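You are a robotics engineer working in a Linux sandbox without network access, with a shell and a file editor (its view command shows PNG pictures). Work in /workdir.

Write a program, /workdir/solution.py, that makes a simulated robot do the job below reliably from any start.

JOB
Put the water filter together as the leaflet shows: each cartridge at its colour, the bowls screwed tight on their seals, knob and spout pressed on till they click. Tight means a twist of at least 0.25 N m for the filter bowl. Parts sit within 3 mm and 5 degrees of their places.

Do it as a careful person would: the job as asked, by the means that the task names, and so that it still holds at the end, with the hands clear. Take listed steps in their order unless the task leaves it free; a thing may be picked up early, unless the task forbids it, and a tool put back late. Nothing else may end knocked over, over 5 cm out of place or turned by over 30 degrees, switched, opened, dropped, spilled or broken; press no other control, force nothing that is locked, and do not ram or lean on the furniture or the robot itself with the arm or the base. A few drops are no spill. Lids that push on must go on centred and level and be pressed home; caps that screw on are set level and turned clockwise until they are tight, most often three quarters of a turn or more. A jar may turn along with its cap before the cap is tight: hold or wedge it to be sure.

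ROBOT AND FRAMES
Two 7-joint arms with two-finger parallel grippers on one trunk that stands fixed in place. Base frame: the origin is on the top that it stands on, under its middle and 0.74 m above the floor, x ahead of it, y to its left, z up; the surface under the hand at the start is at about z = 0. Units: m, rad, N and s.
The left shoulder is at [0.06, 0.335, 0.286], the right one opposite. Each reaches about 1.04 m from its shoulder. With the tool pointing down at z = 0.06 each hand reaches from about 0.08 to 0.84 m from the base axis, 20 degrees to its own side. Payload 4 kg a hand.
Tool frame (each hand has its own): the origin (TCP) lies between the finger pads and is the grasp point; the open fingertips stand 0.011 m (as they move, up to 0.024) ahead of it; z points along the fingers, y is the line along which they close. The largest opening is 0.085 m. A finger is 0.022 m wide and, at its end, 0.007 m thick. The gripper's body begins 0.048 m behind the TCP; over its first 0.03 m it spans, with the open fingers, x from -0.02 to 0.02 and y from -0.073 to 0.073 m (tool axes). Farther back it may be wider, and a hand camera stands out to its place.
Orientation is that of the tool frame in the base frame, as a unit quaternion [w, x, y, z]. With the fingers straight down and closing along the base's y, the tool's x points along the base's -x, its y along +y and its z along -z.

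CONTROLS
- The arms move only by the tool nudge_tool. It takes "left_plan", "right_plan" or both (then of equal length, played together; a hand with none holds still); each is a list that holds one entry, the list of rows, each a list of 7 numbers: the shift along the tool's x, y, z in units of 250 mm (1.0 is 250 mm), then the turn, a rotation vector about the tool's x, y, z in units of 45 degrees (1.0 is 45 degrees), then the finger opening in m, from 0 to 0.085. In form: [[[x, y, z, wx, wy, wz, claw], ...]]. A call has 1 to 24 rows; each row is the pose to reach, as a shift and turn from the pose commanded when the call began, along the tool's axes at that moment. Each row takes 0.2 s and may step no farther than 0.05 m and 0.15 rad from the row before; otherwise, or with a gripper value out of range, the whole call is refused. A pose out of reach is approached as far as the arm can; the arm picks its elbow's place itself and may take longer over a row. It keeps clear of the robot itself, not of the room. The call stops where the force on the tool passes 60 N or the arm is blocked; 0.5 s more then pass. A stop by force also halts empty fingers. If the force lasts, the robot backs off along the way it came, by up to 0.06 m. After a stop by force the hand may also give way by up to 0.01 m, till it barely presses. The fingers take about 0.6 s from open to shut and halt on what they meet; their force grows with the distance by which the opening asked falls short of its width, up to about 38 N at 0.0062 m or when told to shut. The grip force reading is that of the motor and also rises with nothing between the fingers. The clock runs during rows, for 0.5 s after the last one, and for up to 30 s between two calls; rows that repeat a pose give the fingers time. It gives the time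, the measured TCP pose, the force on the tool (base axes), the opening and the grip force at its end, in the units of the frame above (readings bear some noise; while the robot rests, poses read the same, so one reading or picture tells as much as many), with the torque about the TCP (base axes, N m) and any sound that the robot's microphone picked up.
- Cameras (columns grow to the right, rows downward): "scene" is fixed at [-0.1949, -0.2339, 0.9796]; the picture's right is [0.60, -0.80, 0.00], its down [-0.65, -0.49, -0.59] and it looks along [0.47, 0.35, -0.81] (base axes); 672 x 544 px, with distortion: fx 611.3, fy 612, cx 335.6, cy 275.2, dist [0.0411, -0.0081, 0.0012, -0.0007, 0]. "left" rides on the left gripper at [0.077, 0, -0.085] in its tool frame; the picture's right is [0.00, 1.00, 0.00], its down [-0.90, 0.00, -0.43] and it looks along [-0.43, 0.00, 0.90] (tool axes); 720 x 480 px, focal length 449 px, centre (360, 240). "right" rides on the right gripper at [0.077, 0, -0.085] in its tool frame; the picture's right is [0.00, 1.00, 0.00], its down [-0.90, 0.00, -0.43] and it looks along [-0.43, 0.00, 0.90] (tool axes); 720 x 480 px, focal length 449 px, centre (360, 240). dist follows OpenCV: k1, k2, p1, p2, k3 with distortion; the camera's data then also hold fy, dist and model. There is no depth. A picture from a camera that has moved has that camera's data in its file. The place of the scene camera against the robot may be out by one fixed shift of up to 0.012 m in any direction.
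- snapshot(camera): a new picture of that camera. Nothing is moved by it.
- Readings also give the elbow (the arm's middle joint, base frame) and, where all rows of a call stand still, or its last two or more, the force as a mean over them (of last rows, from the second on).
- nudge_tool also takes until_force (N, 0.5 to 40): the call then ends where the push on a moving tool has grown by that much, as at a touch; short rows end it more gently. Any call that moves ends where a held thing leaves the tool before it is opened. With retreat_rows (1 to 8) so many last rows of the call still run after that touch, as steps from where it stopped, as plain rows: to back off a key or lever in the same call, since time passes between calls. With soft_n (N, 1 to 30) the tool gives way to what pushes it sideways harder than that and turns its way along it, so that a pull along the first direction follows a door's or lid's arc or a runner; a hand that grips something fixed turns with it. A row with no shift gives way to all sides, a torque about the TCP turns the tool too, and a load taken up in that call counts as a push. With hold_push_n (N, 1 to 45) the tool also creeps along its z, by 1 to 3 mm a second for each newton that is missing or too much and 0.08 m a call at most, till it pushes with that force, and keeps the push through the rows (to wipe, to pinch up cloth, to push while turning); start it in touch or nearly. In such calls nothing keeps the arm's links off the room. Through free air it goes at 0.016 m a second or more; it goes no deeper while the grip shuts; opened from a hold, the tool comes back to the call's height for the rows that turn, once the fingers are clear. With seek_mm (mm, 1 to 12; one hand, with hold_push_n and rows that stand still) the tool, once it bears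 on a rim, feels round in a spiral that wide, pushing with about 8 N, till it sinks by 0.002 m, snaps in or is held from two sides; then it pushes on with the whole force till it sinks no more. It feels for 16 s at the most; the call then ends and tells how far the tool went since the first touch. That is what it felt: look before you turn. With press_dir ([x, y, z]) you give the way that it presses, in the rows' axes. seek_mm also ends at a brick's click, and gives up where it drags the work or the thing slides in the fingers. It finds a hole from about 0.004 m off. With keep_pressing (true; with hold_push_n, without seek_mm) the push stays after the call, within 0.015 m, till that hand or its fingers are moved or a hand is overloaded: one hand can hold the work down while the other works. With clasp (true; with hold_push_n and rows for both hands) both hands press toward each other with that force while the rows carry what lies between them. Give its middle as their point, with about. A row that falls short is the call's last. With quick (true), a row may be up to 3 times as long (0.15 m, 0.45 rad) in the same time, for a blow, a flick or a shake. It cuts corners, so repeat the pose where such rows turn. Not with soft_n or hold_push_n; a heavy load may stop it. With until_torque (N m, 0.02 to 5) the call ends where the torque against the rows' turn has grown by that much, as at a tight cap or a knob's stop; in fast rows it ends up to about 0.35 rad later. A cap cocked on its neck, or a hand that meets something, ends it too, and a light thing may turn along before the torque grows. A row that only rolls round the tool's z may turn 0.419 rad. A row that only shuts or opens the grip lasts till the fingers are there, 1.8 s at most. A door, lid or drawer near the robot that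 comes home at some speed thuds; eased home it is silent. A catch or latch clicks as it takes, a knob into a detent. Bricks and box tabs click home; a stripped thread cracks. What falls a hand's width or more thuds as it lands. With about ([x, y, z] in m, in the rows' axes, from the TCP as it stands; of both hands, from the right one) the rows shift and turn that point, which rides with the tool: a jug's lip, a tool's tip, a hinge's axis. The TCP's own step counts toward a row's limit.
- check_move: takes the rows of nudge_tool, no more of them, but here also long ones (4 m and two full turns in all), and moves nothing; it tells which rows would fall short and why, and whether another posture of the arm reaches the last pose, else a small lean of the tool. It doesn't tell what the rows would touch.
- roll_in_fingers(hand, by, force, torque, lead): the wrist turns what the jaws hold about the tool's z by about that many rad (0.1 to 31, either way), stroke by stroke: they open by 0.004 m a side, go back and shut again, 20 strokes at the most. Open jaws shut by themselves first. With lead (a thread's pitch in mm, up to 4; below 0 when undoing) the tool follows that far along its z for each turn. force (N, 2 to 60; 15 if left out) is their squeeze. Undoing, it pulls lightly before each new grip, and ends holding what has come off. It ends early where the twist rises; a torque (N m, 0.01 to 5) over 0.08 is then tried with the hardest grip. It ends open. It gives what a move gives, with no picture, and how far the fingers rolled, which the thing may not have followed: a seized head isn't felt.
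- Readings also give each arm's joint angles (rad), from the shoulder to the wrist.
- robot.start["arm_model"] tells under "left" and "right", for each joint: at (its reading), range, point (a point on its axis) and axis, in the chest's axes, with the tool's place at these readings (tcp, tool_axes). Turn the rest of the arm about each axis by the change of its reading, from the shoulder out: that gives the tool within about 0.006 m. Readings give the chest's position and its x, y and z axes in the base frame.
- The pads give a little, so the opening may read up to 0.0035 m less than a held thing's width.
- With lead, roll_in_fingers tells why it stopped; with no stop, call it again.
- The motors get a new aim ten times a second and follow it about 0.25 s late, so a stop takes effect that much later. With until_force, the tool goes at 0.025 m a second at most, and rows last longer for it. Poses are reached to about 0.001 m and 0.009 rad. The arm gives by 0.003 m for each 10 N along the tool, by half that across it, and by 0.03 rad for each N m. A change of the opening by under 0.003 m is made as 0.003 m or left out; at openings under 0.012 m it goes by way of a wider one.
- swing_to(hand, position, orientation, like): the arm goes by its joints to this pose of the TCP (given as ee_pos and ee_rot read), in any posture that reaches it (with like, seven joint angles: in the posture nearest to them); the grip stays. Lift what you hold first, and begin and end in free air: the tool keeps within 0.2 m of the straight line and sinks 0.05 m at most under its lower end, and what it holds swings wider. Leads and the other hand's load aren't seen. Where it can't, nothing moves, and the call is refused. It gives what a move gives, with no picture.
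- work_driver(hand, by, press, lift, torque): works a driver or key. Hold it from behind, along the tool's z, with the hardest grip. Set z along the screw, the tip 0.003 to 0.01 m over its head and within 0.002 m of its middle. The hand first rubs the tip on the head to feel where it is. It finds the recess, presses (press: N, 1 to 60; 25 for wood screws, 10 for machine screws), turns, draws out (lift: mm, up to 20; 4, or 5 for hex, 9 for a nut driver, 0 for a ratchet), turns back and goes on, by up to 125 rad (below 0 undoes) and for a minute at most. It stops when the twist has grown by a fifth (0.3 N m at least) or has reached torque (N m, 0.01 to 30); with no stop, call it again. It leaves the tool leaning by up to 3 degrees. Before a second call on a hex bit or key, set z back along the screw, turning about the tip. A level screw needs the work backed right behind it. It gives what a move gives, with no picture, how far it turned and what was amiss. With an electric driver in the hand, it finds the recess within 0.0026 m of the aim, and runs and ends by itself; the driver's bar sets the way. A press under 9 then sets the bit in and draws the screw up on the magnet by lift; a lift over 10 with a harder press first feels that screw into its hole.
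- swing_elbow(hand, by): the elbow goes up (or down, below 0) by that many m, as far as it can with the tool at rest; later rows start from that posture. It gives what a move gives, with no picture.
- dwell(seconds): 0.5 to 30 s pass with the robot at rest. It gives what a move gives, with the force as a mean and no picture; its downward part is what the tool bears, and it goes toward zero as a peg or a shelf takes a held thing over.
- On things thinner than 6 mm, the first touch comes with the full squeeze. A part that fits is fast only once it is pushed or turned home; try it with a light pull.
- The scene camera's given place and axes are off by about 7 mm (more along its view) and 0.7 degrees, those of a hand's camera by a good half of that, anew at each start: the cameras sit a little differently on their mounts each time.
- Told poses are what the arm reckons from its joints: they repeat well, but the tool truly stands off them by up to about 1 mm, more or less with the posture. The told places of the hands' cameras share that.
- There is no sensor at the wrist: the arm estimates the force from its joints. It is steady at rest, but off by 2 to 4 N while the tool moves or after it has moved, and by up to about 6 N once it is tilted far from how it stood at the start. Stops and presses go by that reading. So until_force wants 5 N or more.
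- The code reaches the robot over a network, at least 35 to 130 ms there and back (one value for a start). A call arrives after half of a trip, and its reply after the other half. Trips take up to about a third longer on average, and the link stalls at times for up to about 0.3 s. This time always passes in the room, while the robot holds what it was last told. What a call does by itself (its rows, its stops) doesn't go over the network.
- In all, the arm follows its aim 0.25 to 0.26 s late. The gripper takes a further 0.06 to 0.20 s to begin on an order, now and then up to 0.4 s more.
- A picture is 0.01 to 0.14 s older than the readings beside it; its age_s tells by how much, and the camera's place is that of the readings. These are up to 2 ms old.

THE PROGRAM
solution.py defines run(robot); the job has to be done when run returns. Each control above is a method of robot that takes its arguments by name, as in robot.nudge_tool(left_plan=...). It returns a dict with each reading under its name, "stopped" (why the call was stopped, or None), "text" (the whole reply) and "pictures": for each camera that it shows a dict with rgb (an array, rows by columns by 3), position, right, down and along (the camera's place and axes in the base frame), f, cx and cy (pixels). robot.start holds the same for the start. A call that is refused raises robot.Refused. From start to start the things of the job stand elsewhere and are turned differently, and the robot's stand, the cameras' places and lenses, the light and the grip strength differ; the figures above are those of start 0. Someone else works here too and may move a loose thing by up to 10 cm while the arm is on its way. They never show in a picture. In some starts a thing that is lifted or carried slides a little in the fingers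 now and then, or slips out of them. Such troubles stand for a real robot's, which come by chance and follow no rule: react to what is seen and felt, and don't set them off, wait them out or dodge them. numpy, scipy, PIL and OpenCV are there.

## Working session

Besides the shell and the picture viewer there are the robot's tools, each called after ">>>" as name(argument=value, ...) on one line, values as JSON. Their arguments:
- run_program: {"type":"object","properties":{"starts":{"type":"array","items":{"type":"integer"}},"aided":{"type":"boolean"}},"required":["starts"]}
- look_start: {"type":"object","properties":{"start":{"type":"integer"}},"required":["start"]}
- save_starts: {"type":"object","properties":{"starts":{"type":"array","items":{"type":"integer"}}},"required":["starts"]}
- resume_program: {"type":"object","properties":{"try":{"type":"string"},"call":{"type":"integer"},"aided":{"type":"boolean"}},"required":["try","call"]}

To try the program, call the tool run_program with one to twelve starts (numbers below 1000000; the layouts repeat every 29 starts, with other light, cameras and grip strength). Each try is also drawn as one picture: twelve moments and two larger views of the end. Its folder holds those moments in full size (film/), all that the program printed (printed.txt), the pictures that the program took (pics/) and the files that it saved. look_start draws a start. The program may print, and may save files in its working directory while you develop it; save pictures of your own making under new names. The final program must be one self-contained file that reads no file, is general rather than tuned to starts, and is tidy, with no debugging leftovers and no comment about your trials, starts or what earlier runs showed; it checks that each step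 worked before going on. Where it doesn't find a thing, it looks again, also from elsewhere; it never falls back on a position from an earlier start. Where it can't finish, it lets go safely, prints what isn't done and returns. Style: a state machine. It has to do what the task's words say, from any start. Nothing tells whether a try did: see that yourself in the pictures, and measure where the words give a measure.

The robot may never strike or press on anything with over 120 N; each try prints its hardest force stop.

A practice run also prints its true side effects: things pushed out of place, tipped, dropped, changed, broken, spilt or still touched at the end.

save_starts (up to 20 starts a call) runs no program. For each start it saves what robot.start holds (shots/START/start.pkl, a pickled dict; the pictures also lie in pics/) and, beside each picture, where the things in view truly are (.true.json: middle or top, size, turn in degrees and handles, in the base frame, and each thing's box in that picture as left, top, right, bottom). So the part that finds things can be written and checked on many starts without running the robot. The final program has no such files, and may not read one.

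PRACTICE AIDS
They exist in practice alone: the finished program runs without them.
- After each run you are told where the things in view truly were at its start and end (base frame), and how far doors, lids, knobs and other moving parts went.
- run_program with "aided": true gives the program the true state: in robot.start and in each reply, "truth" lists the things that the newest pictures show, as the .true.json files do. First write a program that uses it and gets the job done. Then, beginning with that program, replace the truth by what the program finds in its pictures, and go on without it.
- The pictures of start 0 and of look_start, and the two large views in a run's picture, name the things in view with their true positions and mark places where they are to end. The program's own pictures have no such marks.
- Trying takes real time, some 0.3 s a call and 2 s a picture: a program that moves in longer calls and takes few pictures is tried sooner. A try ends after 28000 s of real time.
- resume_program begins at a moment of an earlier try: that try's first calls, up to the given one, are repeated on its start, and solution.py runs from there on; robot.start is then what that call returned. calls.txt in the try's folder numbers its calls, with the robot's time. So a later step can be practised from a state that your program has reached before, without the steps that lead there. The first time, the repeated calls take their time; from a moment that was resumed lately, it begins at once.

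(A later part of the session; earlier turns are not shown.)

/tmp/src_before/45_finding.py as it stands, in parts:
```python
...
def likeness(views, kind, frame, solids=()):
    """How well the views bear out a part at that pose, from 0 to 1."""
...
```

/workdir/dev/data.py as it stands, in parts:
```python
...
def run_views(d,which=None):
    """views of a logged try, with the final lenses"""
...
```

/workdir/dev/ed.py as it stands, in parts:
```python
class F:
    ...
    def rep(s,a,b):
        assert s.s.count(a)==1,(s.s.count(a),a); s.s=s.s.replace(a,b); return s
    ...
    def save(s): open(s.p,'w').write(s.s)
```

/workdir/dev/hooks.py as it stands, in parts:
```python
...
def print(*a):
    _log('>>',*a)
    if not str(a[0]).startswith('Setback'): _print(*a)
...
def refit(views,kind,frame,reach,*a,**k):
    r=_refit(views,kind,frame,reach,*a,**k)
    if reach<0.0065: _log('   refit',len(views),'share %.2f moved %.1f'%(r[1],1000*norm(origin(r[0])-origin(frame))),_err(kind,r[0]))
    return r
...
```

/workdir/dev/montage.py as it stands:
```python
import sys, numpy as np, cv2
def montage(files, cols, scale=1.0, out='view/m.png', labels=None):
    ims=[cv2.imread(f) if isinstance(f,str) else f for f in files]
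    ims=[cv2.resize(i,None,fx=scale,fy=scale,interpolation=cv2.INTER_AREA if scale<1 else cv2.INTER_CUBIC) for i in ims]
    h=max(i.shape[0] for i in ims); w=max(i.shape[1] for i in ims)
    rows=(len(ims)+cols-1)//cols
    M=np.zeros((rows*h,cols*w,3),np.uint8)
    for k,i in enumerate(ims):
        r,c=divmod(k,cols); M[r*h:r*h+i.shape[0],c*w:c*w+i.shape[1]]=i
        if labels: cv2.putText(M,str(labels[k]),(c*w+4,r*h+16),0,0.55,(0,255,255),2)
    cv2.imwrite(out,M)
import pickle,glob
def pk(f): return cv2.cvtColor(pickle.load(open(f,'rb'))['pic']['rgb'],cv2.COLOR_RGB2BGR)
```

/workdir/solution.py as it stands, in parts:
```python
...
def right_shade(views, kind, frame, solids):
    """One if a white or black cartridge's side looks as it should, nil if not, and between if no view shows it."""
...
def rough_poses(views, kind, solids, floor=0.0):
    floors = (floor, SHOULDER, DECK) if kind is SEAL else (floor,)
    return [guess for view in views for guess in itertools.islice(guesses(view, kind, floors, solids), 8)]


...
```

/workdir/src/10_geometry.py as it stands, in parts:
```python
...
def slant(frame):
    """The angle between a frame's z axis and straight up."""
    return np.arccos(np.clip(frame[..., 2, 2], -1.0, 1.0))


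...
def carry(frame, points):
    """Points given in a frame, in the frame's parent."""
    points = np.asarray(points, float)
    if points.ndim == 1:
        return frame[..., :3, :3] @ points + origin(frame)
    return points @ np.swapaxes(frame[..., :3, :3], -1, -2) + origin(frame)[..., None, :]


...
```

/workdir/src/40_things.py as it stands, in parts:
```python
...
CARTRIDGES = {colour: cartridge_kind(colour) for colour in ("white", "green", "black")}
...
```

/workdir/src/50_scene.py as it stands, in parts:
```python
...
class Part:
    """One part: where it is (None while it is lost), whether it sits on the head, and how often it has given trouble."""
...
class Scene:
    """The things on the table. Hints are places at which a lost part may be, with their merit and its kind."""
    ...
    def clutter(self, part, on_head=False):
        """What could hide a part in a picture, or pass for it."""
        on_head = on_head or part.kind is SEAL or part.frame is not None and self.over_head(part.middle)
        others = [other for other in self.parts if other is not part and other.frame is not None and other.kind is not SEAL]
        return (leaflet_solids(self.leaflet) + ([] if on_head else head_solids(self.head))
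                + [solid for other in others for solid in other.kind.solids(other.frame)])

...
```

```bash
cd /workdir && head -c 29000 src/60_job*
```

```text
# ---------------------------------------------------------------- the job

SURVEY = [((0.38, 0.28, 0.62), (0.32, 0.34, 0.0)), ((0.36, 0.08, 0.58), (0.3, 0.0, 0.0)),
          ((0.5, 0.2, 0.62), (0.62, 0.12, 0.0)), ((0.45, 0.27, 0.6), (0.6, 0.45, 0.0))]
RESTS = [(1.4, 0.32, 0.48), (0.7, 0.32, 0.52), (0.0, 0.32, 0.5), (-0.1, 0.32, 0.5), (-0.2, 0.32, 0.5), (-0.35, 0.32, 0.52)]
FAR_LOOKS = [(0.04, 0.36, 0.1), (0.06, 0.36, 0.35)]
NEAR_LOOKS = [(0.15, 0.15, 0.35), (0.15, 0.15, 0.35), (0.0, 0.17, 0.35), (-0.05, 0.17, 0.6)]
TIGHT = 0.55
MOST_TRIES = 12


class Step:
    """One line of the leaflet: a kind of part and its place on the head."""

    def __init__(self, name, kind, place):
        self.name, self.kind, self.place = name, kind, place
        self.part, self.done, self.tries, self.clicks = None, False, 0, 0


class Job:
    """A state machine: each state is a method that returns the next one. A setback leads to recover."""

    def __init__(self, robot):
        self.rig = Rig(robot)
        self.arms = list(self.rig.arms.values())
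        self.scene = Scene(self.rig)
        self.views, self.head_views, self.heads, self.steps, self.unseen = [], {}, {}, [], None
        self.rough = list(self.arms)
        self.step = self.move = None
        self.setbacks = 0

    def run(self):
        state = self.survey
        while state:
            try:
                state = state()
            except Setback as setback:
                print(f"Setback in {state.__name__}: {setback}.")
                self.setbacks += 1
                if self.step:
                    self.step.part.troubles += 1
                if isinstance(setback, Slip):
                    self.dropped()
                state = self.recover if self.setbacks < 60 else self.finish

    def dropped(self):
        """A part that has slipped out over its place may have fallen into it; any other is lost."""
        part, move = self.step.part, self.move
        held = move.arm.tool @ inverse(move.grasp)
        self.scene.lose(part, carry(held, part.kind.middle) * [1, 1, 0])
        if self.on_head(held) and self.on_head(move.target) and part.kind is not SPOUT:
            part.frame, part.seated = move.target, True

    # ------------------------------------------------------------ getting about

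    def park(self, arm):
        """Puts an arm up and out of the other's way."""
        solids, outward = self.scene.solids(), np.sign(arm.chain.shoulder[1])
        for bearing, reach, height in RESTS:
            rest = pose(arm.chain.shoulder * [1, 1, 0], spin(outward * bearing)) @ pose([reach, 0, height], spin(np.pi) @ DOWNWARD)
            if not arm.parked and arm.hand_gap(rest, solids) > 0.02:
                arm.parked = arm.travel(rest, solids)
        if not arm.parked:
            raise Setback(f"the {arm.name} arm finds no way to a resting place")

    def go(self, arm, goal, without=None):
        self.park(arm.other)
        if not arm.travel(goal, self.scene.solids(without)):
            raise Setback(f"the {arm.name} hand has no clear way")

    def look(self, arms, target, distance, slant_wanted, earlier=(), variety=0.0):
        """A picture of a point by the first arm that can take one, from another side than the earlier ones.

        What the other hand holds is seen from its side, along the line on which the fingers close.
        """
        solids, holders = self.scene.solids(), [arm for arm in self.arms if len(arm.load)]
        cameras, slants, spans = viewpoints(target, distance)
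        wish = 2 * np.abs(slants - slant_wanted) + 2 * (spans / distance - 1)
        sights = unit(origin(cameras) - target)
        if earlier:
            aside = [np.arccos(np.clip(sights @ unit(origin(view.camera) - target), -1, 1)) for view in earlier]
            turned = [apart(cameras, view.camera)[1] for view in earlier]
            wish += 4 * ramp(np.min(aside, axis=0), 0.5, 0.0) + variety * ramp(np.min(turned, axis=0), 1.2, 0.0)
        for holder in holders:
            solids = solids + holder.chain.solids(holder.joints)
            wish += 5 * (1 - np.abs(sights @ axis(holder.tool, 1)))
        hiding = [solid for solid in solids + MAST if solid.distance(target) > 0.012 and solid.bound < 0.5]
        lines = target + sights[:, None] * np.linspace(0.04, distance, 8)[:, None]
        wish += 4 * ramp(clearance(lines, 0.0, hiding), 0.03, 0.0)
        tools = cameras @ inverse(CAMERA_MOUNT)
        for arm in arms:
            strain, postures = arm.strain(tools[:, None], solids, FULL_OPENING, margin=0.02 + 0.02 * len(holders))
            cost = wish + strain + 0.2 * np.abs(postures - arm.joints).sum(axis=1)
            for i in np.argsort(cost)[:min(6, np.isfinite(cost).sum())]:
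                if not holders:
                    self.park(arm.other)
                arm.opening = FULL_OPENING
                if arm.travel(tools[i], solids):
                    return arm.snapshot()
        raise Setback("no camera can be brought to see the place")

    def handiest(self, *points):
        """The arms, the one that reaches the points more easily first."""
        return sorted(self.arms, key=lambda arm: 0.06 * arm.parked + 0.3 * self.rig.whim * self.rig.chance.random() + max(
            abs(norm((point - arm.chain.shoulder)[:2]) - 0.36) for point in points))

    def withdraw(self, arm, height):
        """Lifts a hand straight up, or else back along its fingers."""
        if arm.tool[2, 3] < height:
            solids, rise = self.scene.solids(self.step and self.step.part), height - arm.tool[2, 3]
            for goal in (raised(arm.tool, rise), backed(arm.tool, min(rise, 0.08))):
                path = between(arm.tool, goal, np.linspace(0.0, 1.0, 6))
                gaps = arm.hand_gap(path, solids)
                if gaps.min() > min(gaps[0], 0.004) - 0.002 and arm.passable(path):
                    arm.slide(goal)
                    return

    def spot(self, arm, height=0.0):
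        """The present step's place on the head, as this arm measures it."""
        return self.heads[arm] @ pose(self.step.place + height * UP)

    # ------------------------------------------------------------ states that take stock

    def survey(self):
        """Pictures from high up, until they show the head and the leaflet."""
        scene, arms = self.scene, sorted(self.arms, key=lambda arm: -abs(arm.tool[1, 3]))
        scene.head = scene.leaflet = None
        for number, stop in enumerate(SURVEY):
            for arm in arms:
                side = [1, np.sign(arm.chain.shoulder[1]), 1]
                if number:
                    arm.other.travel(camera_over(*(np.array(SURVEY[0]) * side * [1, -1, 1])), scene.solids())
                if arm.travel(camera_over(*(np.array(stop) * side)), scene.solids()):
                    self.views.append(arm.snapshot())
                if number and (head := find_head(self.views)) is not None:
                    scene.head, scene.leaflet = head, find_leaflet(self.views, head)
                    if scene.leaflet is not None:
                        return self.take_stock
        raise Setback("the head and the leaflet were not both found")

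    def calibrate(self, arm, stops):
        """A hand looks at the head from several sides, which tells where the head is and how the camera sits."""
        views = self.head_views.setdefault(arm, [])
        for x, distance, tilt in stops:
            try:
                views.append(self.look([arm], carry(self.scene.head, [x, 0.0, 0.05]), distance, tilt, views, 3.0))
            except Setback as setback:
                print(f"The {arm.name} hand leaves out a look at the head: {setback}.")
        if len(views) < 2:
            raise Setback(f"the {arm.name} camera can't be brought to see the head")
        head = self.heads.get(arm, fit(views[:1], HEAD_STAGES, self.scene.head, FLAT_PLAY)[0])
        for _ in range(2):
            head, share = fit(views, HEAD_STAGES, pose(origin(head) * [1, 1, 0], head[:3, :3]),
                              [0.01, 0.01, 0.0002, 0.0, 0.0, 0.03], calibrate=True)
        if share < 0.65:
            views.clear()
            raise Setback(f"the {arm.name} camera's pictures of the head don't agree")
        self.heads[arm] = self.scene.head = head
        return views

    def take_stock(self):
        """Reads the necks' colours, lists the steps, and notes the parts that the pictures so far show."""
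        for arm in self.handiest(origin(self.scene.head)):
            self.views += self.calibrate(arm, FAR_LOOKS)
        colours = neck_colours(self.views, self.scene.head)
        if colours is None:
            raise Setback("the necks' colours can't be told")
        necks = sorted(colours, key=lambda colour: -norm(carry(self.scene.head, colours[colour])))
        self.steps = [Step(f"{kind.name} at the {colour} neck", kind, colours[colour])
                      for kinds in ([SEAL] * 3, [CARTRIDGES[colour] for colour in necks], [BOWL] * 3)
                      for kind, colour in zip(kinds, necks)]
        self.steps += [Step("knob", KNOB, STEM), Step("spout", SPOUT, SOCKET)]
        self.scene.update(self.views)
        self.unseen = self.scene.cells()
        for view in self.views:
            self.unseen = self.unseen[~view.shows(self.unseen, 0.06)]
        self.views.clear()
        return self.search

    def search(self):
        """Looks for the parts that aren't known: from two sides where there is a hint of one, else all over the table."""
        scene = self.scene
        last = max(scene.hints, key=lambda hint: hint[0], default=(0.0, None, origin(scene.head)))[2]
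        for number, tilt in enumerate((0.15, 0.5, 0.3)):
            if number == 1:
                scene.doubt()
            self.rig.whim = float(number)
            unseen, self.unseen, visited = scene.cells() if self.unseen is None else self.unseen, None, []
            while scene.lost() and len(unseen):
                hints = [(merit, place) for merit, kind, place in scene.hints if any(part.kind is kind for part in scene.lost())
                         and all(norm(place - other) > 0.05 for other in visited)]
                if hints:
                    target, looks = max(hints, key=lambda hint: hint[0])[1], [(0.32, tilt), (0.32, 0.6)]
                    visited.append(target)
                else:
                    company = (norm(unseen[:, None] - unseen) < 0.15).sum(axis=1)
                    target, looks = unseen[np.argmax(company - 45 * norm(unseen - last))], [(0.4, tilt)]
                unseen, views = unseen[norm(unseen - target) > 0.08], []
                with contextlib.suppress(Setback):
                    for distance, slant_wanted in looks:
                        views.append(self.look(self.handiest(target), target, distance, slant_wanted, views))
                        unseen = unseen[~views[-1].shows(unseen, 0.06)]
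                if views:
                    scene.update(views, SURE - 0.05 * number)
        self.rig.whim = 0.0
        return self.finish if scene.lost() else self.choose

    def look_closer(self):
        """Once all that stands on the table is known, a hand can go near the head and measure finely."""
        arm = min(self.rough, key=lambda arm: arm.parked)
        self.calibrate(arm, NEAR_LOOKS).clear()
        self.rough.remove(arm)
        return self.choose

    def choose(self):
        """Takes up the first step that is not done, with the nearest loose part of its kind."""
        if self.scene.lost():
            return self.search
        self.scene.hints.clear()
        if self.rough:
            return self.look_closer
        step = next((step for step in self.steps if not step.done), None)
        if step is None or step.tries >= MOST_TRIES:
            return self.finish
        self.step, self.rig.whim = step, min(0.5 * max(step.tries - 1, 0), 2.0)
        step.tries += 1
        if step.part and step.part.seated:
            return self.check
        place = carry(self.scene.head, step.place)
        step.part = min((part for part in self.scene.parts if part.kind is step.kind and not part.seated),
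                        key=lambda part: norm(part.middle - place) + 0.3 * part.troubles - 0.7 * (part is step.part))
        return self.examine

    def examine(self):
        """Measures the part from two sides, or from more while the pictures leave a doubt."""
        scene, part, kind = self.scene, self.step.part, self.step.kind
        arms, views, place = self.handiest(part.middle, carry(scene.head, self.step.place)), [], part.middle
        for tilt in (0.2, 0.6, 0.7, 0.45):
            views.append(self.look(arms, part.middle, 0.24 + kind.length / 2, tilt, views))
            scene.update(views[-1:])
            if scene.lost() or norm(part.middle - place) > 0.025:
                return self.choose
            if len(views) > 1:
                if kind in (SEAL, SPOUT):
                    scene.follow_board(views)
                merit, frame, sure = measure(views, kind, part.frame, scene.clutter(part))
                part.frame = scene.borne(frame) if kind is SEAL else frame
                if sure and merit > SURE:
                    break
        if merit < LIKELY:
            scene.lose(part)
            raise Setback(f"the pictures of the {kind.name} don't agree")
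        return self.loosen if kind is SEAL and scene.on_boss(part.frame) else self.plan

    # ------------------------------------------------------------ states that move a part

    def approach(self, arm, frame, grasp, opening, deeper=0.0):
        """Brings the open fingers round a part, after a last look at it; returns its frame."""
        part, kind = self.step.part, self.step.kind
        arm.opening = opening
        self.go(arm, backed(frame @ grasp, APPROACH[-1]))
        view, clutter = arm.snapshot(), self.scene.clutter(part)
        if in_sight(view, kind, frame, clutter) > 0.35:
            if (offset := offset_from(view, kind, frame, clutter)) is None:
                raise Setback(f"the {kind.name} is not where it was")
            frame = part.frame = shifted(frame, offset)
        arm.settle(backed(frame @ grasp, APPROACH[-1] - 0.01))
        if arm.feel(backed(frame @ grasp, -deeper)) > 0.004 + deeper:
            raise Setback(f"the fingers met something on their way to the {kind.name}")
        if self.rig.reading["stopped"]:
            arm.slide(backed(arm.tool, 0.001))
        return frame

    def loosen(self):
        """A seal hugs its boss too closely to be pinched, so it is first rocked half off."""
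        part = self.step.part
        flat = pose(origin(part.frame) * [1, 1, 0] + SHOULDER * UP)
        paths, costs = prying(flat, self.scene.board)
        poses = np.concatenate([backed(paths[:, 0], APPROACH[:0:-1]), paths, raised(paths[:, -1:], 0.04)], axis=1)
        solids, options = self.scene.solids(part), []
        for arm in self.arms:
            strain, postures = arm.strain(poses, solids, 0.07)
            cost = costs + strain + 0.1 * np.abs(postures - arm.joints).sum(axis=1) + 0.4 * arm.parked
            options += [(cost[i], arm, paths[i]) for i in np.flatnonzero(np.isfinite(cost))]
        for _, arm, path in sorted(options, key=lambda option: option[0])[:30]:
            grasp = inverse(flat) @ path[0]
            if (next(self.onto_head(self.scene.borne(path[-1] @ inverse(grasp))), None)
                    and arm.has_way(arm.tool, backed(path[0], APPROACH[-1]), self.scene.solids())):
                break
        else:
            raise Setback("no hand can get at the seal")
        path = self.approach(arm, flat, grasp, 0.07) @ inverse(flat) @ path
        arm.settle(path[0])
        arm.grip(0.063)
        arm.grip(0.055)
        arm.nudge(path[1:])
        arm.grip(0.068)
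        arm.slide(raised(arm.tool, 0.04))
        part.frame = path[-1] @ inverse(grasp)
        return self.examine

    def onto_head(self, frame, any_turn=False):
        """The moves that bring the part from a frame to its place; the spout's gooseneck has to end over the knob."""
        step, handling = self.step, HANDLING[self.step.kind]
        turns = GOOSENECK[None] if step.kind is SPOUT and not any_turn else SPINS
        return moves(self.arms, step.kind, frame, self.scene.head @ pose(step.place) @ turns @ handling.seat,
                     handling.entry + HOVER - handling.seat[2, 3], self.scene.solids(step.part), np.inf if any_turn else 3.0)

    def plan(self):
        """Finds a move onto the head, or else one to a place from which there is such a move."""
        kind, part, solids = self.step.kind, self.step.part, self.scene.solids(self.step.part)

        def by_the_way():
            if kind is SPOUT:
                yield from itertools.islice(self.onto_head(part.frame, any_turn=True), 6)
            for spot in self.scene.free_spots(part, part.middle, 6):
                for frame in shifted(kind.stagings, spot):
                    ways = list(itertools.islice(moves(self.arms, kind, part.frame, alike(kind, frame), 0.05, solids), 2))
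                    if ways and next(self.onto_head(frame), None):
                        yield from ways

        for self.move in itertools.chain(itertools.islice(self.onto_head(part.frame), 12), by_the_way()):
            if self.has_way(self.move, solids):
                return self.pick
        raise Setback(f"no hand can bring the {kind.name} to its place")

    def has_way(self, move, solids):
        """Whether the hand would get to the part, and on with it."""
        arm, kind = move.arm, self.step.kind
        grasp, opening = move.source @ move.grasp, arm.opening
        arm.opening = HANDLING[kind].opening
        able = arm.has_way(arm.tool, backed(grasp, APPROACH[-1]), solids + kind.solids(move.source))
        arm.load = held_balls(kind, move.grasp)
        able = able and arm.has_way(raised(grasp, move.lift), raised(move.target @ move.grasp, move.drop), solids)
        arm.opening, arm.load = opening, NO_LOAD
        return able

    def holds(self, arm):
        return abs(arm.width - HANDLING[self.step.kind].width) < 0.0035

    def grips(self, arm):
        """Shuts the fingers; returns whether they have met the part."""
        arm.grip(HANDLING[self.step.kind].width - 0.009)
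        return self.holds(arm)

    def pick(self):
        move, kind = self.move, self.step.kind
        arm, handling = move.arm, HANDLING[kind]
        frame = self.approach(arm, move.source, move.grasp, handling.opening, 0.003 * (kind is SEAL))
        if not self.grips(arm):
            raise Setback(f"the fingers closed to {arm.width:.3f} m, which is not the {kind.name}")
        move.grasp = centred(inverse(frame) @ arm.tool, move.grasp)
        arm.load = held_balls(kind, move.grasp)
        lifted, self.step.clicks = raised(arm.tool, move.lift), self.rig.clicks
        if kind is SPOUT and self.scene.in_holder(frame):
            self.draw_out(arm, drawing(frame, 0.03) @ move.grasp)
        arm.arrive(arm.slide(lifted, 0.015), lifted)
        return self.bring

    def draw_out(self, arm, path):
        """Takes the spout out of its holder, and sees that the board stays behind."""
        arm.settle(path[0])
        arm.arrive(arm.play(path, 0.004), path[-1])
        if hangs(arm.snapshot(), self.scene.board, 0.03):
            arm.play(path[::-1], 0.004)
            self.let_go(arm)
            raise Setback("the board came up with the spout")

    def bring(self):
        move, kind, arm = self.move, self.step.kind, self.move.arm
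        if self.on_head(move.target):
            move.target = self.heads[arm] @ inverse(self.scene.head) @ move.target
        self.go(arm, raised(move.target @ move.grasp, move.drop), self.step.part)
        if not self.holds(arm):
            arm.load = NO_LOAD
            raise Slip(f"the {kind.name} is no longer in the fingers")
        return self.lower

    def on_head(self, frame):
        return norm((origin(frame) - carry(self.scene.head, self.step.place))[:2]) < 0.01

    def side_view(self, arm, frame):
        """The other hand's picture of what a hand holds, in the holder's measure of the room; None if there is none."""
        with contextlib.suppress(Setback):
            view = self.look([arm.other], carry(frame, 0.04 * UP), 0.27, 0.85)
            view.move(self.heads[arm] @ inverse(self.heads[arm.other]))
            return view
        return None

    def lower(self):
        """Measures how the part sits in the fingers, lowers it until it rests, and lets go."""
        move, part, kind, arm = self.move, self.step.part, self.step.kind, self.move.arm
        for number, aside in enumerate((0.0, 0.0, 0.0025, -0.0025)):
            held, views = arm.tool @ inverse(move.grasp), [arm.snapshot()]
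            if (kind is SPOUT or number) and (view := self.side_view(arm, held)):
                views = [view] if kind is SPOUT else views + [view]
            seen = inverse(fit_in_hand(views, arm.tool, kind, held)) @ arm.tool
            move.grasp = seen if kind is SEAL else centred(seen, move.grasp)
            goal = move.target @ move.grasp
            goal = shifted(goal, aside * unit(np.cross(axis(goal, 1), UP)))
            arm.settle(raised(goal, move.drop + 0.01 - HOVER))
            if arm.feel(raised(goal, -0.012)) - 0.012 < HANDLING[kind].slack:
                break
            arm.settle(raised(goal, move.drop))
        else:
            raise Setback(f"the {kind.name} does not go down into its place")
        part.frame, part.seated = move.target, self.on_head(move.target)
        if kind is SPOUT and part.seated:
            ready = apart(move.target, self.spot(arm) @ GOOSENECK)[1] < 0.05 and move.grasp[2, 3] > 0.11
            part.seated = ready and self.press(arm)
        self.let_go(arm)
        return self.check if part.seated else self.choose

    def let_go(self, arm):
        arm.load = NO_LOAD
        arm.grip(HANDLING[self.step.kind].opening + 0.005 * (self.step.kind is SEAL))
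        arm.slide(backed(arm.tool, APPROACH[-1]), 0.02)

    # ------------------------------------------------------------ states that make a part fast

    def check(self):
        """Sees that the part sits at its place; one that doesn't is loose again, or lost."""
        step, part, kind = self.step, self.step.part, self.step.kind
        if kind is BOWL:
            return self.screw
        home, views = self.scene.head @ pose(step.place + HANDLING[kind].home * UP) @ GOOSENECK, []
        clutter = self.scene.clutter(part, on_head=True)
        for tilt in (0.3, 0.55):
            views.append(self.look(self.handiest(origin(home)), carry(home, kind.middle), 0.21 + kind.length / 2, tilt, views))
            home = self.spot(views[-1].arm, HANDLING[kind].home) @ GOOSENECK
            if sits(views[-1], kind, home, clutter):
                part.frame, step.done = home, kind is not KNOB
                return self.snap_on if kind is KNOB else self.choose
        frame, share = max((refit(views, kind, raised(home, rise), 0.007, clutter) for rise in (0.0, 0.01, 0.02)),
                           key=lambda item: item[1])
        self.scene.lose(part, origin(home))
        part.frame = frame if share > 0.5 else None
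        raise Setback(f"the {step.name} does not sit right")

    def over_place(self, height, opening):
        """Brings a hand upright over the step's place, to that height of its TCP; returns the arm and its pose."""
        solids, options = self.scene.solids(), []
        for arm in self.arms:
            tools = self.spot(arm, height) @ SPINS @ pose(axes=DOWNWARD)
            strain, postures = arm.strain(raised(tools[:, None], np.array([0.0, -0.01, 0.03])),
                                          self.scene.solids(self.step.part), opening)
            cost = strain + 0.15 * np.abs(postures - arm.joints).sum(axis=1) + 0.2 * np.abs(postures[:, 6]) + 0.6 * arm.parked
            options += [(cost[i], arm, tools[i]) for i in np.flatnonzero(np.isfinite(cost))]
        for _, arm, tool in sorted(options, key=lambda option: option[0])[:8]:
            self.park(arm.other)
            arm.opening = opening
            if arm.travel(raised(tool, 0.03), solids):
                return arm, tool
        raise Setback(f"no hand gets upright over the {self.step.name}")

    def top_at(self, arm, tool, expected):
        """Feels with the shut fingertips for the top of what is at the step's place."""
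        level = self.spot(arm)[2, 3] + fingertip(0.0)
        arm.settle(raised(tool, level + expected + 0.016 - tool[2, 3]))
        arm.grip(0.0)
        arm.feel(raised(tool, level + expected - 0.008 - tool[2, 3]))
        return arm.tool[2, 3] - level

    def screw(self):
        """Turns the bowl down from above until it is tight, and feels that it has gone all the way."""
        step, handling = self.step, HANDLING[BOWL]
        arm, tool = self.over_place(handling.seat[2, 3] + 0.089, handling.opening + 0.006)
        there = arm.feel(tool) < 0.004 and self.grips(arm)
        arm.grip(handling.opening + 0.006)
        if not there:
            self.scene.lose(step.part)
            raise Setback("the bowl is not on its neck")
        tight = False
        for _ in range(4):
            reply = arm.command("roll_in_fingers", hand=arm.name, by=12, force=20, torque=TIGHT, lead=3)
            if tight := "twist" in str(reply["stopped"]):
                break
        arm.opening = handling.opening
        arm.slide(raised(arm.tool, 0.045))
        home = handling.home + BOWL.length
        top = self.top_at(arm, pose(origin(tool), spin(heading(-axis(arm.tool, 0))) @ DOWNWARD), home)
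        arm.slide(raised(arm.tool, 0.03))
        if not tight or abs(top - home) > 0.0022:
            print(f"The {step.name} is not tight; its top stands {top - home:.4f} m high.")
            return self.unscrew
        step.part.frame, step.done = self.spot(arm, handling.home), True
        return self.choose

    def unscrew(self):
        """Undoes a bowl that has not gone home, and sets it level on its thread again."""
        handling = HANDLING[BOWL]
        arm, tool = self.over_place(handling.seat[2, 3] + 0.083, handling.opening + 0.006)
        arm.feel(tool)
        arm.command("roll_in_fingers", hand=arm.name, by=-26, force=30, lead=-3)
        self.grips(arm)
        level = pose([*origin(tool)[:2], arm.tool[2, 3]], spin(heading(-axis(arm.tool, 0))) @ DOWNWARD)
        arm.slide(raised(level, 0.006), 0.004)
        arm.feel(raised(level, -0.012))
        self.let_go(arm)
        return self.choose

    def press(self, arm):
        """Pushes straight down, harder and harder; returns whether the part has clicked home."""
        down = (inverse(arm.tool)[:3, :3] @ -UP).tolist()
        for force in (12, 18, 24, 30, 37, 45, 45):
            if self.rig.clicks == self.step.clicks:
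                arm.nudge(np.tile(arm.tool, (5, 1, 1)), hold_push_n=force, press_dir=down)
        if self.rig.clicks == self.step.clicks:
            arm.slide(raised(arm.tool, -0.017), 0.002)
        return self.rig.clicks > self.step.clicks

    def snap_on(self):
        home = HANDLING[KNOB].home + KNOB.length
        arm, tool = self.over_place(home + fingertip(0.0) + 0.012, 0.0)
        if abs(self.top_at(arm, tool, home) - home) > 0.004:
            self.scene.lose(self.step.part)
            raise Setback("the knob is not on its stem")
        self.step.done = self.press(arm)
        arm.slide(raised(arm.tool, 0.04))
        return self.choose

    # ------------------------------------------------------------ states that end something

    def recover(self):
        """Puts down what is held, gets the hands up, and goes on from what is known."""
        for arm in self.arms:
            if len(arm.load):
                self.put_down(arm)
            elif not arm.parked and self.step:
                arm.grip(max(arm.opening, HANDLING[self.step.kind].opening))
            self.withdraw(arm, 0.2)
        return self.choose if self.steps else self.survey if self.scene.leaflet is None else self.take_stock

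    def put_down(self, arm):
        """Sets the held part on a bare place of the table, as it hangs in the hand."""
        part, kind = self.step.part, self.step.kind
        if not part.seated:
            held = arm.tool @ inverse(self.move.grasp)
            for spot in self.scene.free_spots(part, origin(held), 8):
                goal = shifted(arm.tool, spot - carry(held, kind.middle) * [1, 1, 0] - kind.lowest(held) * UP)
                if arm.travel(raised(goal, 0.03), self.scene.solids(part)):
                    arm.feel(raised(goal, -0.015))
                    break
            self.scene.lose(part, carry(arm.tool @ inverse(self.move.grasp), kind.middle) * [1, 1, 0])
        self.let_go(arm)

    def finish(self):
        """Gets the hands clear and tells what is left."""
        for arm in self.arms:
            try:
          
```

```bash
cd /workdir && tail -n 25 src/60_job*; ls dev; cat dev/build.sh dev/ed.py dev/q11.py dev/hooks.py dev/o_cap.py dev/o_drop.py dev/o_d1.py dev/data.py dev/ld.py; ls; ls runs 2>/dev/null | tail -20
```

```text
            for spot in self.scene.free_spots(part, origin(held), 8):
                goal = shifted(arm.tool, spot - carry(held, kind.middle) * [1, 1, 0] - kind.lowest(held) * UP)
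                if arm.travel(raised(goal, 0.03), self.scene.solids(part)):
                    arm.feel(raised(goal, -0.015))
                    break
            self.scene.lose(part, carry(arm.tool @ inverse(self.move.grasp), kind.middle) * [1, 1, 0])
        self.let_go(arm)

    def finish(self):
        """Gets the hands clear and tells what is left."""
        for arm in self.arms:
            try:
                if len(arm.load):
                    self.put_down(arm)
                self.withdraw(arm, 0.2)
                self.park(arm)
            except Setback as setback:
                print(f"The {arm.name} hand stays where it is: {setback}.")
        undone = [step.name for step in self.steps if not step.done] if self.steps else ["the whole assembly"]
        undone += [f"finding the {part.kind.name}" for part in self.scene.lost() if self.steps]
        print("Not done: " + ", ".join(undone) + "." if undone else "The water filter is put together.")


def run(robot):
    Job(robot).run()
base.py
build.sh
c1.py
c10.py
c11.py
c2.py
c3.py
c4.py
c5.py
c6.py
c7.py
c8.py
c9.py
col.py
d1.py
data.py
e1.py
e2.py
e3.py
e4.py
e5.py
e_a.py
ed.py
fake.py
geo0.py
heads.pkl
hooks.py
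k0.pkl
kin.py
ld.py
m1.py
mem.py
montage.py
o_cap.py
o_d1.py
o_drop.py
o_ks.py
o_mix.py
o_noseal.py
o_s.py
p1.py
q1.py
q10.py
q11.py
q2.py
q3.py
q5.py
q6.py
q7.py
q8.py
q9.py
s1.py
s2.py
s3.py
s4.py
s5.py
sb.sh
shape.py
sim.py
t1.py
t2.py
t3.py
t4.py
t5.py
t6.py
v1.py
v2.py
v3.py
v4.py
w1.py
w10.py
w2.py
w3.py
w4.py
w5.py
w6.py
w7.py
w8.py
w9.py
x1.py
x2.py
x_common.py
x_knob_ok.py
x_mast.py
x_run.py
x_seal_ok.py
x_swing.py
xb.sh
cd /workdir; if [ "$1" = final ]; then cat src/[0-9]*.py > solution.py; else cat src/[0-9]*.py dev/hooks.py $1 > solution.py; fi; python -c "import ast;ast.parse(open('solution.py').read())"; python -m pyflakes solution.py 2>/dev/null | head
class F:
    def __init__(s,n): import glob; s.p=glob.glob('/workdir/src/%s*'%n)[0]; s.s=open(s.p).read()
    def rep(s,a,b):
        assert s.s.count(a)==1,(s.s.count(a),a); s.s=s.s.replace(a,b); return s
    def cut(s,a,b,new):
        assert s.s.count(a)==1,(s.s.count(a),a); i=s.s.index(a); j=s.s.index(b,i) if b else len(s.s); s.s=s.s[:i]+new+s.s[j:]; return s
    def save(s): open(s.p,'w').write(s.s)
from data import *
def show(d,ii,kind):
    V=list(run_views(d,ii)); x=V[0].meta
    S=Scene(V[0].arm.rig); S.head=x['heads']['right']; S.leaflet=x['leaflet']; S.board=x['board']
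    for p,(n,f,s) in zip(S.parts,x['parts']): p.frame,p.seated=f,s
    t=time.process_time(); F=S.finds(kind,V); T=[t for v in V for t in v.truth if kind.name in t['name']]
    print(d,ii,'%.0f s'%(time.process_time()-t),T[0]['centre'] if T else None,T[0]['tilt'] if T else None)
    cl=S.clutter(Part(kind))
    for m,f in F[:3]:
        m2,g=appraise(V,kind,f,cl,resting=False); c=[.0285,0,.0755] if kind is SPOUT else kind.middle
        print('   %.2f'%m,carry(f,c).round(3),round(np.degrees(slant(f))),' -> %.2f'%m2,carry(g,c).round(3),round(np.degrees(slant(g))))
if __name__=='__main__':
    show('039_start210',[38,39],CARTRIDGES['black'])
    show('039_start213',[29,30],SPOUT)
    show('039_start213',[30,31],SPOUT)
    show('039_start217',[30,31],SPOUT)
    show('039_start209',[37,38],SPOUT)
    show('039_start217',[43,44],SPOUT)

# ======== development hooks
import pickle as _pk, functools as _ft, time as _tm, traceback as _tb
_S={'n':0,'truth':[],'job':None,'state':'','meta':[]}
_LOG=open('log.txt','w')
def _log(*a): _print('%6.1f'%_S['job'].rig.reading['clock'],*a,flush=True,file=_LOG)
import builtins as _b
_print=_b.print
def print(*a):
    _log('>>',*a)
    if not str(a[0]).startswith('Setback'): _print(*a)
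def _mm(v,d=1): return (np.asarray(v)*1000).round(d).tolist()
def _err(kind,frame):
    c=carry(frame,[0.0285,0,0.0755] if kind is SPOUT else kind.middle)
    tt=[t for t in _S['truth'] if kind.name in t['name']]
    if not tt: return 'at %s tilt %.0f'%(_mm(c,0),np.degrees(slant(frame)))
    t=min(tt,key=lambda t:norm(c-t['centre']))
    s='err %s tilt %.0f/%s'%(_mm(c-t['centre']),np.degrees(slant(frame)),t['tilt'])
    if kind is BOWL and 60<t['tilt']<120: s+=' yawerr %.0f'%np.degrees(wrap(heading(axis(frame))-np.radians(t['yaw']-90)))
    if kind is SPOUT: s+=' yawerr %.0f'%np.degrees(wrap(heading(axis(frame,0))-np.radians(t['yaw']-90)))
    return s
_cmd=Arm.command
def _command(self,control,**k):
    r=_cmd(self,control,**k)
    if control=='snapshot':
        _S['truth']=r.get('truth') or []; p=r['pictures'][self.name]; j=_S['job']
        _S['meta'].append(dict(hand=self.name,pic={a:b for a,b in p.items() if a!='rgb'},truth=_S['truth'],state=_S['state'],lens=self.lens,step=j.step and j.step.name,
            grasp=j.move and j.move.grasp,heads={a.name:h for a,h in j.heads.items()},leaflet=j.scene.leaflet,board=j.scene.board,parts=[(q.kind.name,q.frame,q.seated) for q in j.scene.parts],
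            last={a:b for a,b in self.rig.reading.items() if a not in('pictures','text','truth','arm_model')}))
        _pk.dump(_S['meta'],open('meta.pkl','wb'))
    elif control=='swing_to': _S['swings']=_S.get('swings',0)+1; _log('   swing',r['stopped'] or '')
    elif control=='roll_in_fingers': _log('  roll',r.get('fingers rolled'),r.get('stopped'),'z',_mm(self.tool[2,3]),r.get('heard',''))
    elif control=='nudge_tool':
        if 'hold_push_n' in k: _log('  push',k['hold_push_n'],'z',_mm(self.tool[2,3]),r[self.name+'_contact_force'],r.get('heard',''),r['stopped'] or '')
        elif r.get('heard') or 'out of reach' in r['text'] or (r['stopped'] and 'as much as' not in r['stopped']): _log('  !!',r.get('heard',''),r['stopped'],'reach' if 'out of reach' in r['text'] else '')
    elif control=='check_move' and 'fall short' in r['text']: _log('  check_move:',r['text'][:160].replace('\n',' '))
    return r
Arm.command=_command
def _wrap(name):
    f=getattr(Job,name)
    @_ft.wraps(f)
    def g(self):
        _S['job']=self; _S['state']=name; t=_tm.process_time()
        if name not in('choose',): _log(name,'[%s]'%(self.step and self.step.name) if name in('examine','screw','snap_on') else '','#%d'%len(_S['meta']))
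        r=f(self)
        if name in('take_stock','look_closer'):
            for a in self.arms: _log('  ',a.name,'head',_mm(origin(self.heads[a])),np.degrees(heading(axis(self.heads[a],0))).round(2),'lens',_mm(origin(a.lens)),_mm(turn_vector(a.lens[:3,:3])))
        if name in('take_stock','search'): _log('   lost',[p.kind.name for p in self.scene.lost()])
        if name=='take_stock' and 'ONLY' in globals(): self.steps=[q for q in self.steps if ONLY(q)]
        if name=='examine' and self.step.part.frame is not None: _log('  ',_err(self.step.kind,self.step.part.frame))
        if name=='plan':
            m=self.move; _log('  ',m.arm.name,'hold',_mm(origin(m.grasp),0),'tilt %.0f'%np.degrees(np.arctan2(-m.grasp[0,2],-m.grasp[2,2])),'on head' if self.on_head(m.target) else 'STAGING %s'%_mm(origin(m.target),0),'cpu %.1f'%(_tm.process_time()-t))
        if name=='pick': _log('   width',self.move.arm.width,self.move.arm.squeeze)
        return r
    setattr(Job,name,g)
for _n in ('survey','take_stock','look_closer','search','choose','examine','loosen','plan','pick','bring','lower','check','screw','unscrew','snap_on','recover','finish'): _wrap(_n)
_fih=fit_in_hand
def fit_in_hand(views,tool,kind,frame):
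    r=_fih(views,tool,kind,frame); _log('   hand',[v.arm.name[0] for v in views],'expected',_err(kind,frame),'fitted',_err(kind,r)); return r
_feel=Arm.feel
def _f(self,goal,*a,**k):
    r=_feel(self,goal,*a,**k); _log('   feel short %.1f z %.1f'%(r*1000,self.tool[2,3]*1000)); return r
Arm.feel=_f
_refit=refit
def refit(views,kind,frame,reach,*a,**k):
    r=_refit(views,kind,frame,reach,*a,**k)
    if reach<0.0065: _log('   refit',len(views),'share %.2f moved %.1f'%(r[1],1000*norm(origin(r[0])-origin(frame))),_err(kind,r[0]))
    return r
_sits=sits
def sits(view,kind,home,solids):
    global fit
    f0=fit
    def g(*a,**k):
        r=f0(*a,**k); _log('   sits share %.2f moved %.1f %.1f'%(r[1],1000*apart(r[0],a[2])[0],np.degrees(apart(r[0],a[2])[1])),'home',_err(kind,home)); return r
    fit=g
    try: return _sits(view,kind,home,solids)
    finally: fit=f0
_measure=measure
def measure(views,kind,frame,solids):
    r=_measure(views,kind,frame,solids); _log('   measure',len(views),'%.2f'%r[0],'' if r[2] else 'UNSURE'); return r
_hangs=hangs
def hangs(view,board,height):
    global fit_board
    f0=fit_board; q=[]
    def g(*a,**k):
        r=f0(*a,**k); q.append(round(float(r[1]),2)); return r
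    fit_board=g
    try: r=_hangs(view,board,height)
    finally: fit_board=f0
    _log('   hangs',r,q,[(t['centre'],t['tilt']) for t in _S['truth'] if 'board' in t['name']]); return r
_lose=Scene.lose
def lose(self,part,place=None):
    _log('   LOSE',part.kind.name,_err(part.kind,part.frame) if part.frame is not None else ''); _lose(self,part,place)
Scene.lose=lose
_run=run
def run(robot):
    import os; _print(os.getcwd(),file=_LOG)
    _pk.dump({k:v for k,v in robot.start.items() if k!='pictures'},open('start.pkl','wb'))
    try: _run(robot)
    except Exception: _log(_tb.format_exc()); _print('CRASH',_tb.format_exc()[-300:])
    _print('setbacks',_S['job'].setbacks)
_off=offset_from
def offset_from(view,kind,frame,solids):
    r=_off(view,kind,frame,solids); _log('   offset',None if r is None else _mm(r),_err(kind,shifted(frame,0 if r is None else r))); return r
MOST_TRIES=5
_choose=Job.choose
def choose(self):
    return self.finish if self.rig.reading['clock']>2000 else _choose(self)
Job.choose=choose
_look=Job.look
def look(self,*a,**k):
    if _S['state']=='search' and _S.get('looks',0)>30: raise Setback('dev cap')
    r=_look(self,*a,**k)
    if _S['state']=='search': _S['looks']=_S.get('looks',0)+1
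    return r
Job.look=look
# forced slips: (kind name, when); when: 'lift', a share of the carry, or 'over'
import os as _os
_DROPS=[('spout','lift'),('spout',0.5),('spout','over'),('knob',0.5),('knob','over'),('bowl',0.5),('bowl','over'),('white','over'),('black',0.7),('seal',0.6),('seal','over'),('green',0.4)]
_S['drop']=None
_run2=run
def run(robot):
    p=robot.start['pictures']['scene']['rgb']
    _S['drop']=list(_DROPSEL(robot))
    _run2(robot)
def _slip(job):
    arm=job.move.arm; _S['drop'].pop(0); arm.load=NO_LOAD; arm.grip(HANDLING[job.step.kind].opening+0.01); _log('   FORCED SLIP at',_mm(origin(arm.tool),0)); raise Slip('forced')
def _due(job): return _S['drop'] and _S['drop'][0][0] in job.step.kind.name
_bring=Job.bring
def bring(self):
    if _due(self):
        w=_S['drop'][0][1]; arm=self.move.arm
        if w=='lift': _slip(self)
        if w!='over':
            def play(path,*a,**k):
                del arm.play; Arm.play(arm,path[:max(int(len(path)*w),1)],*a,**k); _slip(self)
            def swing(posture):
                del arm.swing; Arm.swing(arm,arm.joints+w*(posture-arm.joints)); _slip(self)
            self.park(arm.other); arm.play=play; arm.swing=swing
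            try: return _bring(self)
            finally: arm.__dict__.pop('play',None); arm.__dict__.pop('swing',None)
    return _bring(self)
Job.bring=bring
_lower=Job.lower
def lower(self):
    if _due(self): _slip(self)
    return _lower(self)
Job.lower=lower
import os as _os,re as _re
_n=int((_re.findall(r'start(\d+)',_os.getcwd()) or [0])[0])
_w=['lift',0.5,'over',0.8,0.3,'over'][(_n//2)%6]
if _n%2:
    ONLY=lambda q:q.kind in(KNOB,SPOUT)
    _DROPSEL=lambda r:[('knob',_w),('spout',_w)]
else:
    _c=['white','green','black'][(_n//2+_n//6)%3]
    ONLY=lambda q:_c in q.name
    _DROPSEL=lambda r:[('seal',_w),('cartridge',_w),('bowl',_w)]
    if _n%4==0:
        _cmd3=Arm.command
        def _c3(self,control,**k):
            if control=='roll_in_fingers' and not _S.get('faked'):
                _S['faked']=1; return {**_cmd3(self,control,**{**k,'by':7}),'stopped':'twist faked'}
            return _cmd3(self,control,**k)
        Arm.command=_c3
import sys,glob,pickle,os,time; sys.path.insert(0,'/workdir/dev')
from fake import lib,Fake
from montage import montage
m=lib(); globals().update({k:v for k,v in m.__dict__.items() if not k.startswith('__')})
def rig_of(start):
    class R: 
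        class Refused(Exception): pass
    r=R(); r.start=start; return Rig(r)
def rig_for(d):
    n=int(d.rstrip('/').split('start')[-1]); f=d+'/start.pkl'
    return rig_of(pickle.load(open(f if os.path.exists(f) else '/workdir/shots/%d/start.pkl'%(n%29),'rb')))
def load(rig,f):
    D=pickle.load(open(f,'rb')); hand='left' if f[-7]=='l' else 'right'
    rig.reading={**rig.reading,**D['last']}
    v=View(D['pic'],rig.arms[hand]); v.truth=D.get('truth') or []; v.raw=D['pic']['rgb']; v.name=f.split('/')[-1][:-4]
    return v
def bgr(v): return cv2.cvtColor(v.raw,cv2.COLOR_RGB2BGR)
def layers(v,solids=()):
    L=v.layers; im=np.zeros(v.raw.shape,np.float32)
    for k,c in (('red',(0,0,255)),('green',(0,255,0)),('blue',(255,0,0)),('grey',(130,130,130))): im+=L[k][...,None]*np.array(c,np.float32)
    c=v.clear(solids); im[c==0]=im[c==0]*.5+np.array([70,0,70]); return np.clip(im,0,255).astype(np.uint8)
def dots(im,uv,col=(255,0,255),sc=1):
    for u in np.reshape(uv,(-1,2)):
        if np.all(np.abs(u)<5000): cv2.circle(im,(int(round((u[0]+.5)*sc-.5)),int(round((u[1]+.5)*sc-.5))),0 if sc==1 else 1,col,-1)
    return im
def run_views(d,which=None):
    """views of a logged try, with the final lenses"""
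    d=glob.glob('/workdir/runs/'+d+'*')[0]; r=rig_for(d); M=pickle.load(open(d+'/meta.pkl','rb'))
    files=sorted([f for f in glob.glob(d+'/pics/*.png') if not os.path.basename(f).startswith('000_')],key=lambda f:int(os.path.basename(f).split('_')[0]))
    assert len(files)>=len(M),(len(files),len(M))
    for x in M: r.arms[x['hand']].lens=x['lens']
    for i,(x,f) in enumerate(zip(M,files)):
        if which is None or (which(x) if callable(which) else i in which):
            r.reading={**r.reading,**x['last']}; rgb=cv2.cvtColor(cv2.imread(f),cv2.COLOR_BGR2RGB)
            v=View({**x['pic'],'rgb':rgb},r.arms[x['hand']]); v.raw=rgb; v.truth=x['truth']; v.meta=x; v.name='%s#%d'%(d.split('/')[-1],i); v.index=i
            yield v
from kin import *
KINDS={k.name:k for k in [SEAL,*CARTRIDGES.values(),BOWL,KNOB,SPOUT]}
class FV:
    def __init__(s,arm): s.arm=arm; s.camera=arm.tool@CAMERA_MOUNT
def job_at(d,i):
    d=glob.glob('/workdir/runs/'+d+'*')[0]; M=pickle.load(open(d+'/meta.pkl','rb')); x=M[i]
    k=Kin(int(d.split('start')[-1])%29); j=Job(k); S=j.scene
    for h in HANDS: k.put(h,np.array(x['last'][h+'_joint angles']))
    j.rig.reading=dict(k.r)
    j.heads={j.rig.arms[h]:H for h,H in x['heads'].items()}; S.head=x['heads']['left']; S.leaflet=x['leaflet']; S.board=x['board']
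    for p,(n,f,s) in zip(S.parts,x['parts']): p.frame,p.seated=f,s
    j.rig.arms[x['hand']].other.parked=True
    if x['step']:
        kind=[q for q in KINDS.values() if x['step'].startswith(q.name)][0]
        place=STEM if kind is KNOB else SOCKET if kind is SPOUT else NECKS[['white','green','black'].index(x['step'].split()[-2])]
        j.step=Step(x['step'],kind,place); cam=np.array(x['pic']['position']); al=np.array(x['pic']['along'])
        j.step.part=min([p for p in S.parts if p.kind is kind and p.frame is not None and not p.seated],key=lambda p:-unit(p.middle-cam)@al,default=None)
    j.x=x; return j
dev
pics
runs
shots
solution.py
src
start0
view
037_start201
037_start202
037_start203
037_start204
037_start205
037_start206
037_start207
037_start208
039_start209
039_start210
039_start211
039_start212
039_start213
039_start214
039_start215
039_start216
039_start217
039_start218
039_start219
039_start220
```

```bash
cd /workdir/dev && cat fake.py c6.py sb.sh; cat > /tmp/e1.py <<'EOF'
from ed import F
F('50').rep("(reach < 0.98)","(reach < 1.04)").rep(".min() < 0.05]",".min() < 0.06]").save()
EOF
PYTHONPATH=. python /tmp/e1.py; cat > q12.py <<'EOF'
from data import *
V=list(run_views('039_start210',[38,39])); x=V[0].meta
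S=Scene(V[0].arm.rig); S.head=x['heads']['right']; S.leaflet=x['leaflet']; S.board=x['board']
for p,(n,f,s) in zip(S.parts,x['parts']): p.frame,p.seated=f,s
kind=CARTRIDGES['black']; cl=S.clutter(Part(kind))
print([ (t['centre'],t['tilt'],t['yaw']) for t in V[0].truth if 'black' in t['name']])
for st in rough_poses(V,kind,cl):
    f,sh=refit(V,kind,st,0.007,cl,True); g,sh2=refit(V,kind,st,0.007,cl,False)
    print(carry(st,kind.middle).round(3),round(np.degrees(slant(st))),'share %.2f like %.2f shade %.1f | free %.2f like %.2f'%(sh,likeness(V,kind,f,cl),right_shade(V,kind,f,cl),sh2,likeness(V,kind,g,cl)),carry(g,kind.middle).round(3),round(np.degrees(slant(g))), right_shade(V,kind,g,cl))
EOF
python q12.py; python c6.py 039_start210:38,39
```

```text
import pickle,sys,glob,time
def lib(parts=None):
    ns={'__name__':'lib'}
    import types
    m=types.ModuleType('lib'); sys.modules['lib']=m
    for f in sorted(glob.glob('/workdir/src/[0-9]*.py')):
        exec(compile(open(f).read(),f,'exec'),m.__dict__)
    return m
class Fake:
    class Refused(Exception): pass
    def __init__(s,i): s.start=pickle.load(open(f'/workdir/shots/{i}/start.pkl','rb'))
from c3 import *
ims=[]
for a in sys.argv[1:]:
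    d,ii=a.split(':')
    for v in run_views(d,[int(i) for i in ii.split(',')]):
        im=bgr(v); cv2.putText(im,v.name[-8:]+' '+v.meta['state'],(3,18),0,.6,(0,255,255),2); ims.append(im)
montage(ims,3 if len(ims)>4 else 2,0.7 if len(ims)>4 else 1,'/workdir/view/m.png')
for d in /workdir/runs/$1*; do echo "== $(basename $d)"; awk '/\[.*\] #/{s=$0; sub(/.*\[/,"",s); sub(/\].*/,"",s)} /#[0-9]+$/{n=$NF} /LOSE|FORCED|UNSURE|hangs True|>> [^N]|!!|STAGING|Trace|Error|lost \[.+\]/{ if ($0 !~ /put together/) print substr($0,1,150) "  {" s " " n "}"}' $d/log.txt; done
[([0.293, 0.147, 0.024], 83, -116.0)]
[0.295 0.152 0.018] 90 share 0.66 like 0.66 shade 0.0 | free 0.74 like 0.80 [0.293 0.151 0.021] 98 0.0
[0.325 0.129 0.018] 90 share 0.48 like 0.49 shade 0.0 | free 0.56 like 0.50 [0.324 0.134 0.017] 96 0.0
[0.272 0.167 0.018] 90 share 0.31 like 0.49 shade 0.0 | free 0.33 like 0.49 [0.272 0.163 0.022] 94 0.0
[0.254 0.187 0.018] 90 share 0.28 like 0.41 shade 0.0 | free 0.31 like 0.41 [0.253 0.184 0.018] 86 0.0
[0.322 0.132 0.018] 90 share 0.51 like 0.56 shade 0.0 | free 0.55 like 0.50 [0.324 0.133 0.017] 95 0.0
[0.292 0.151 0.018] 90 share 0.54 like 0.80 shade 0.0 | free 0.73 like 0.80 [0.293 0.151 0.021] 98 0.0
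```

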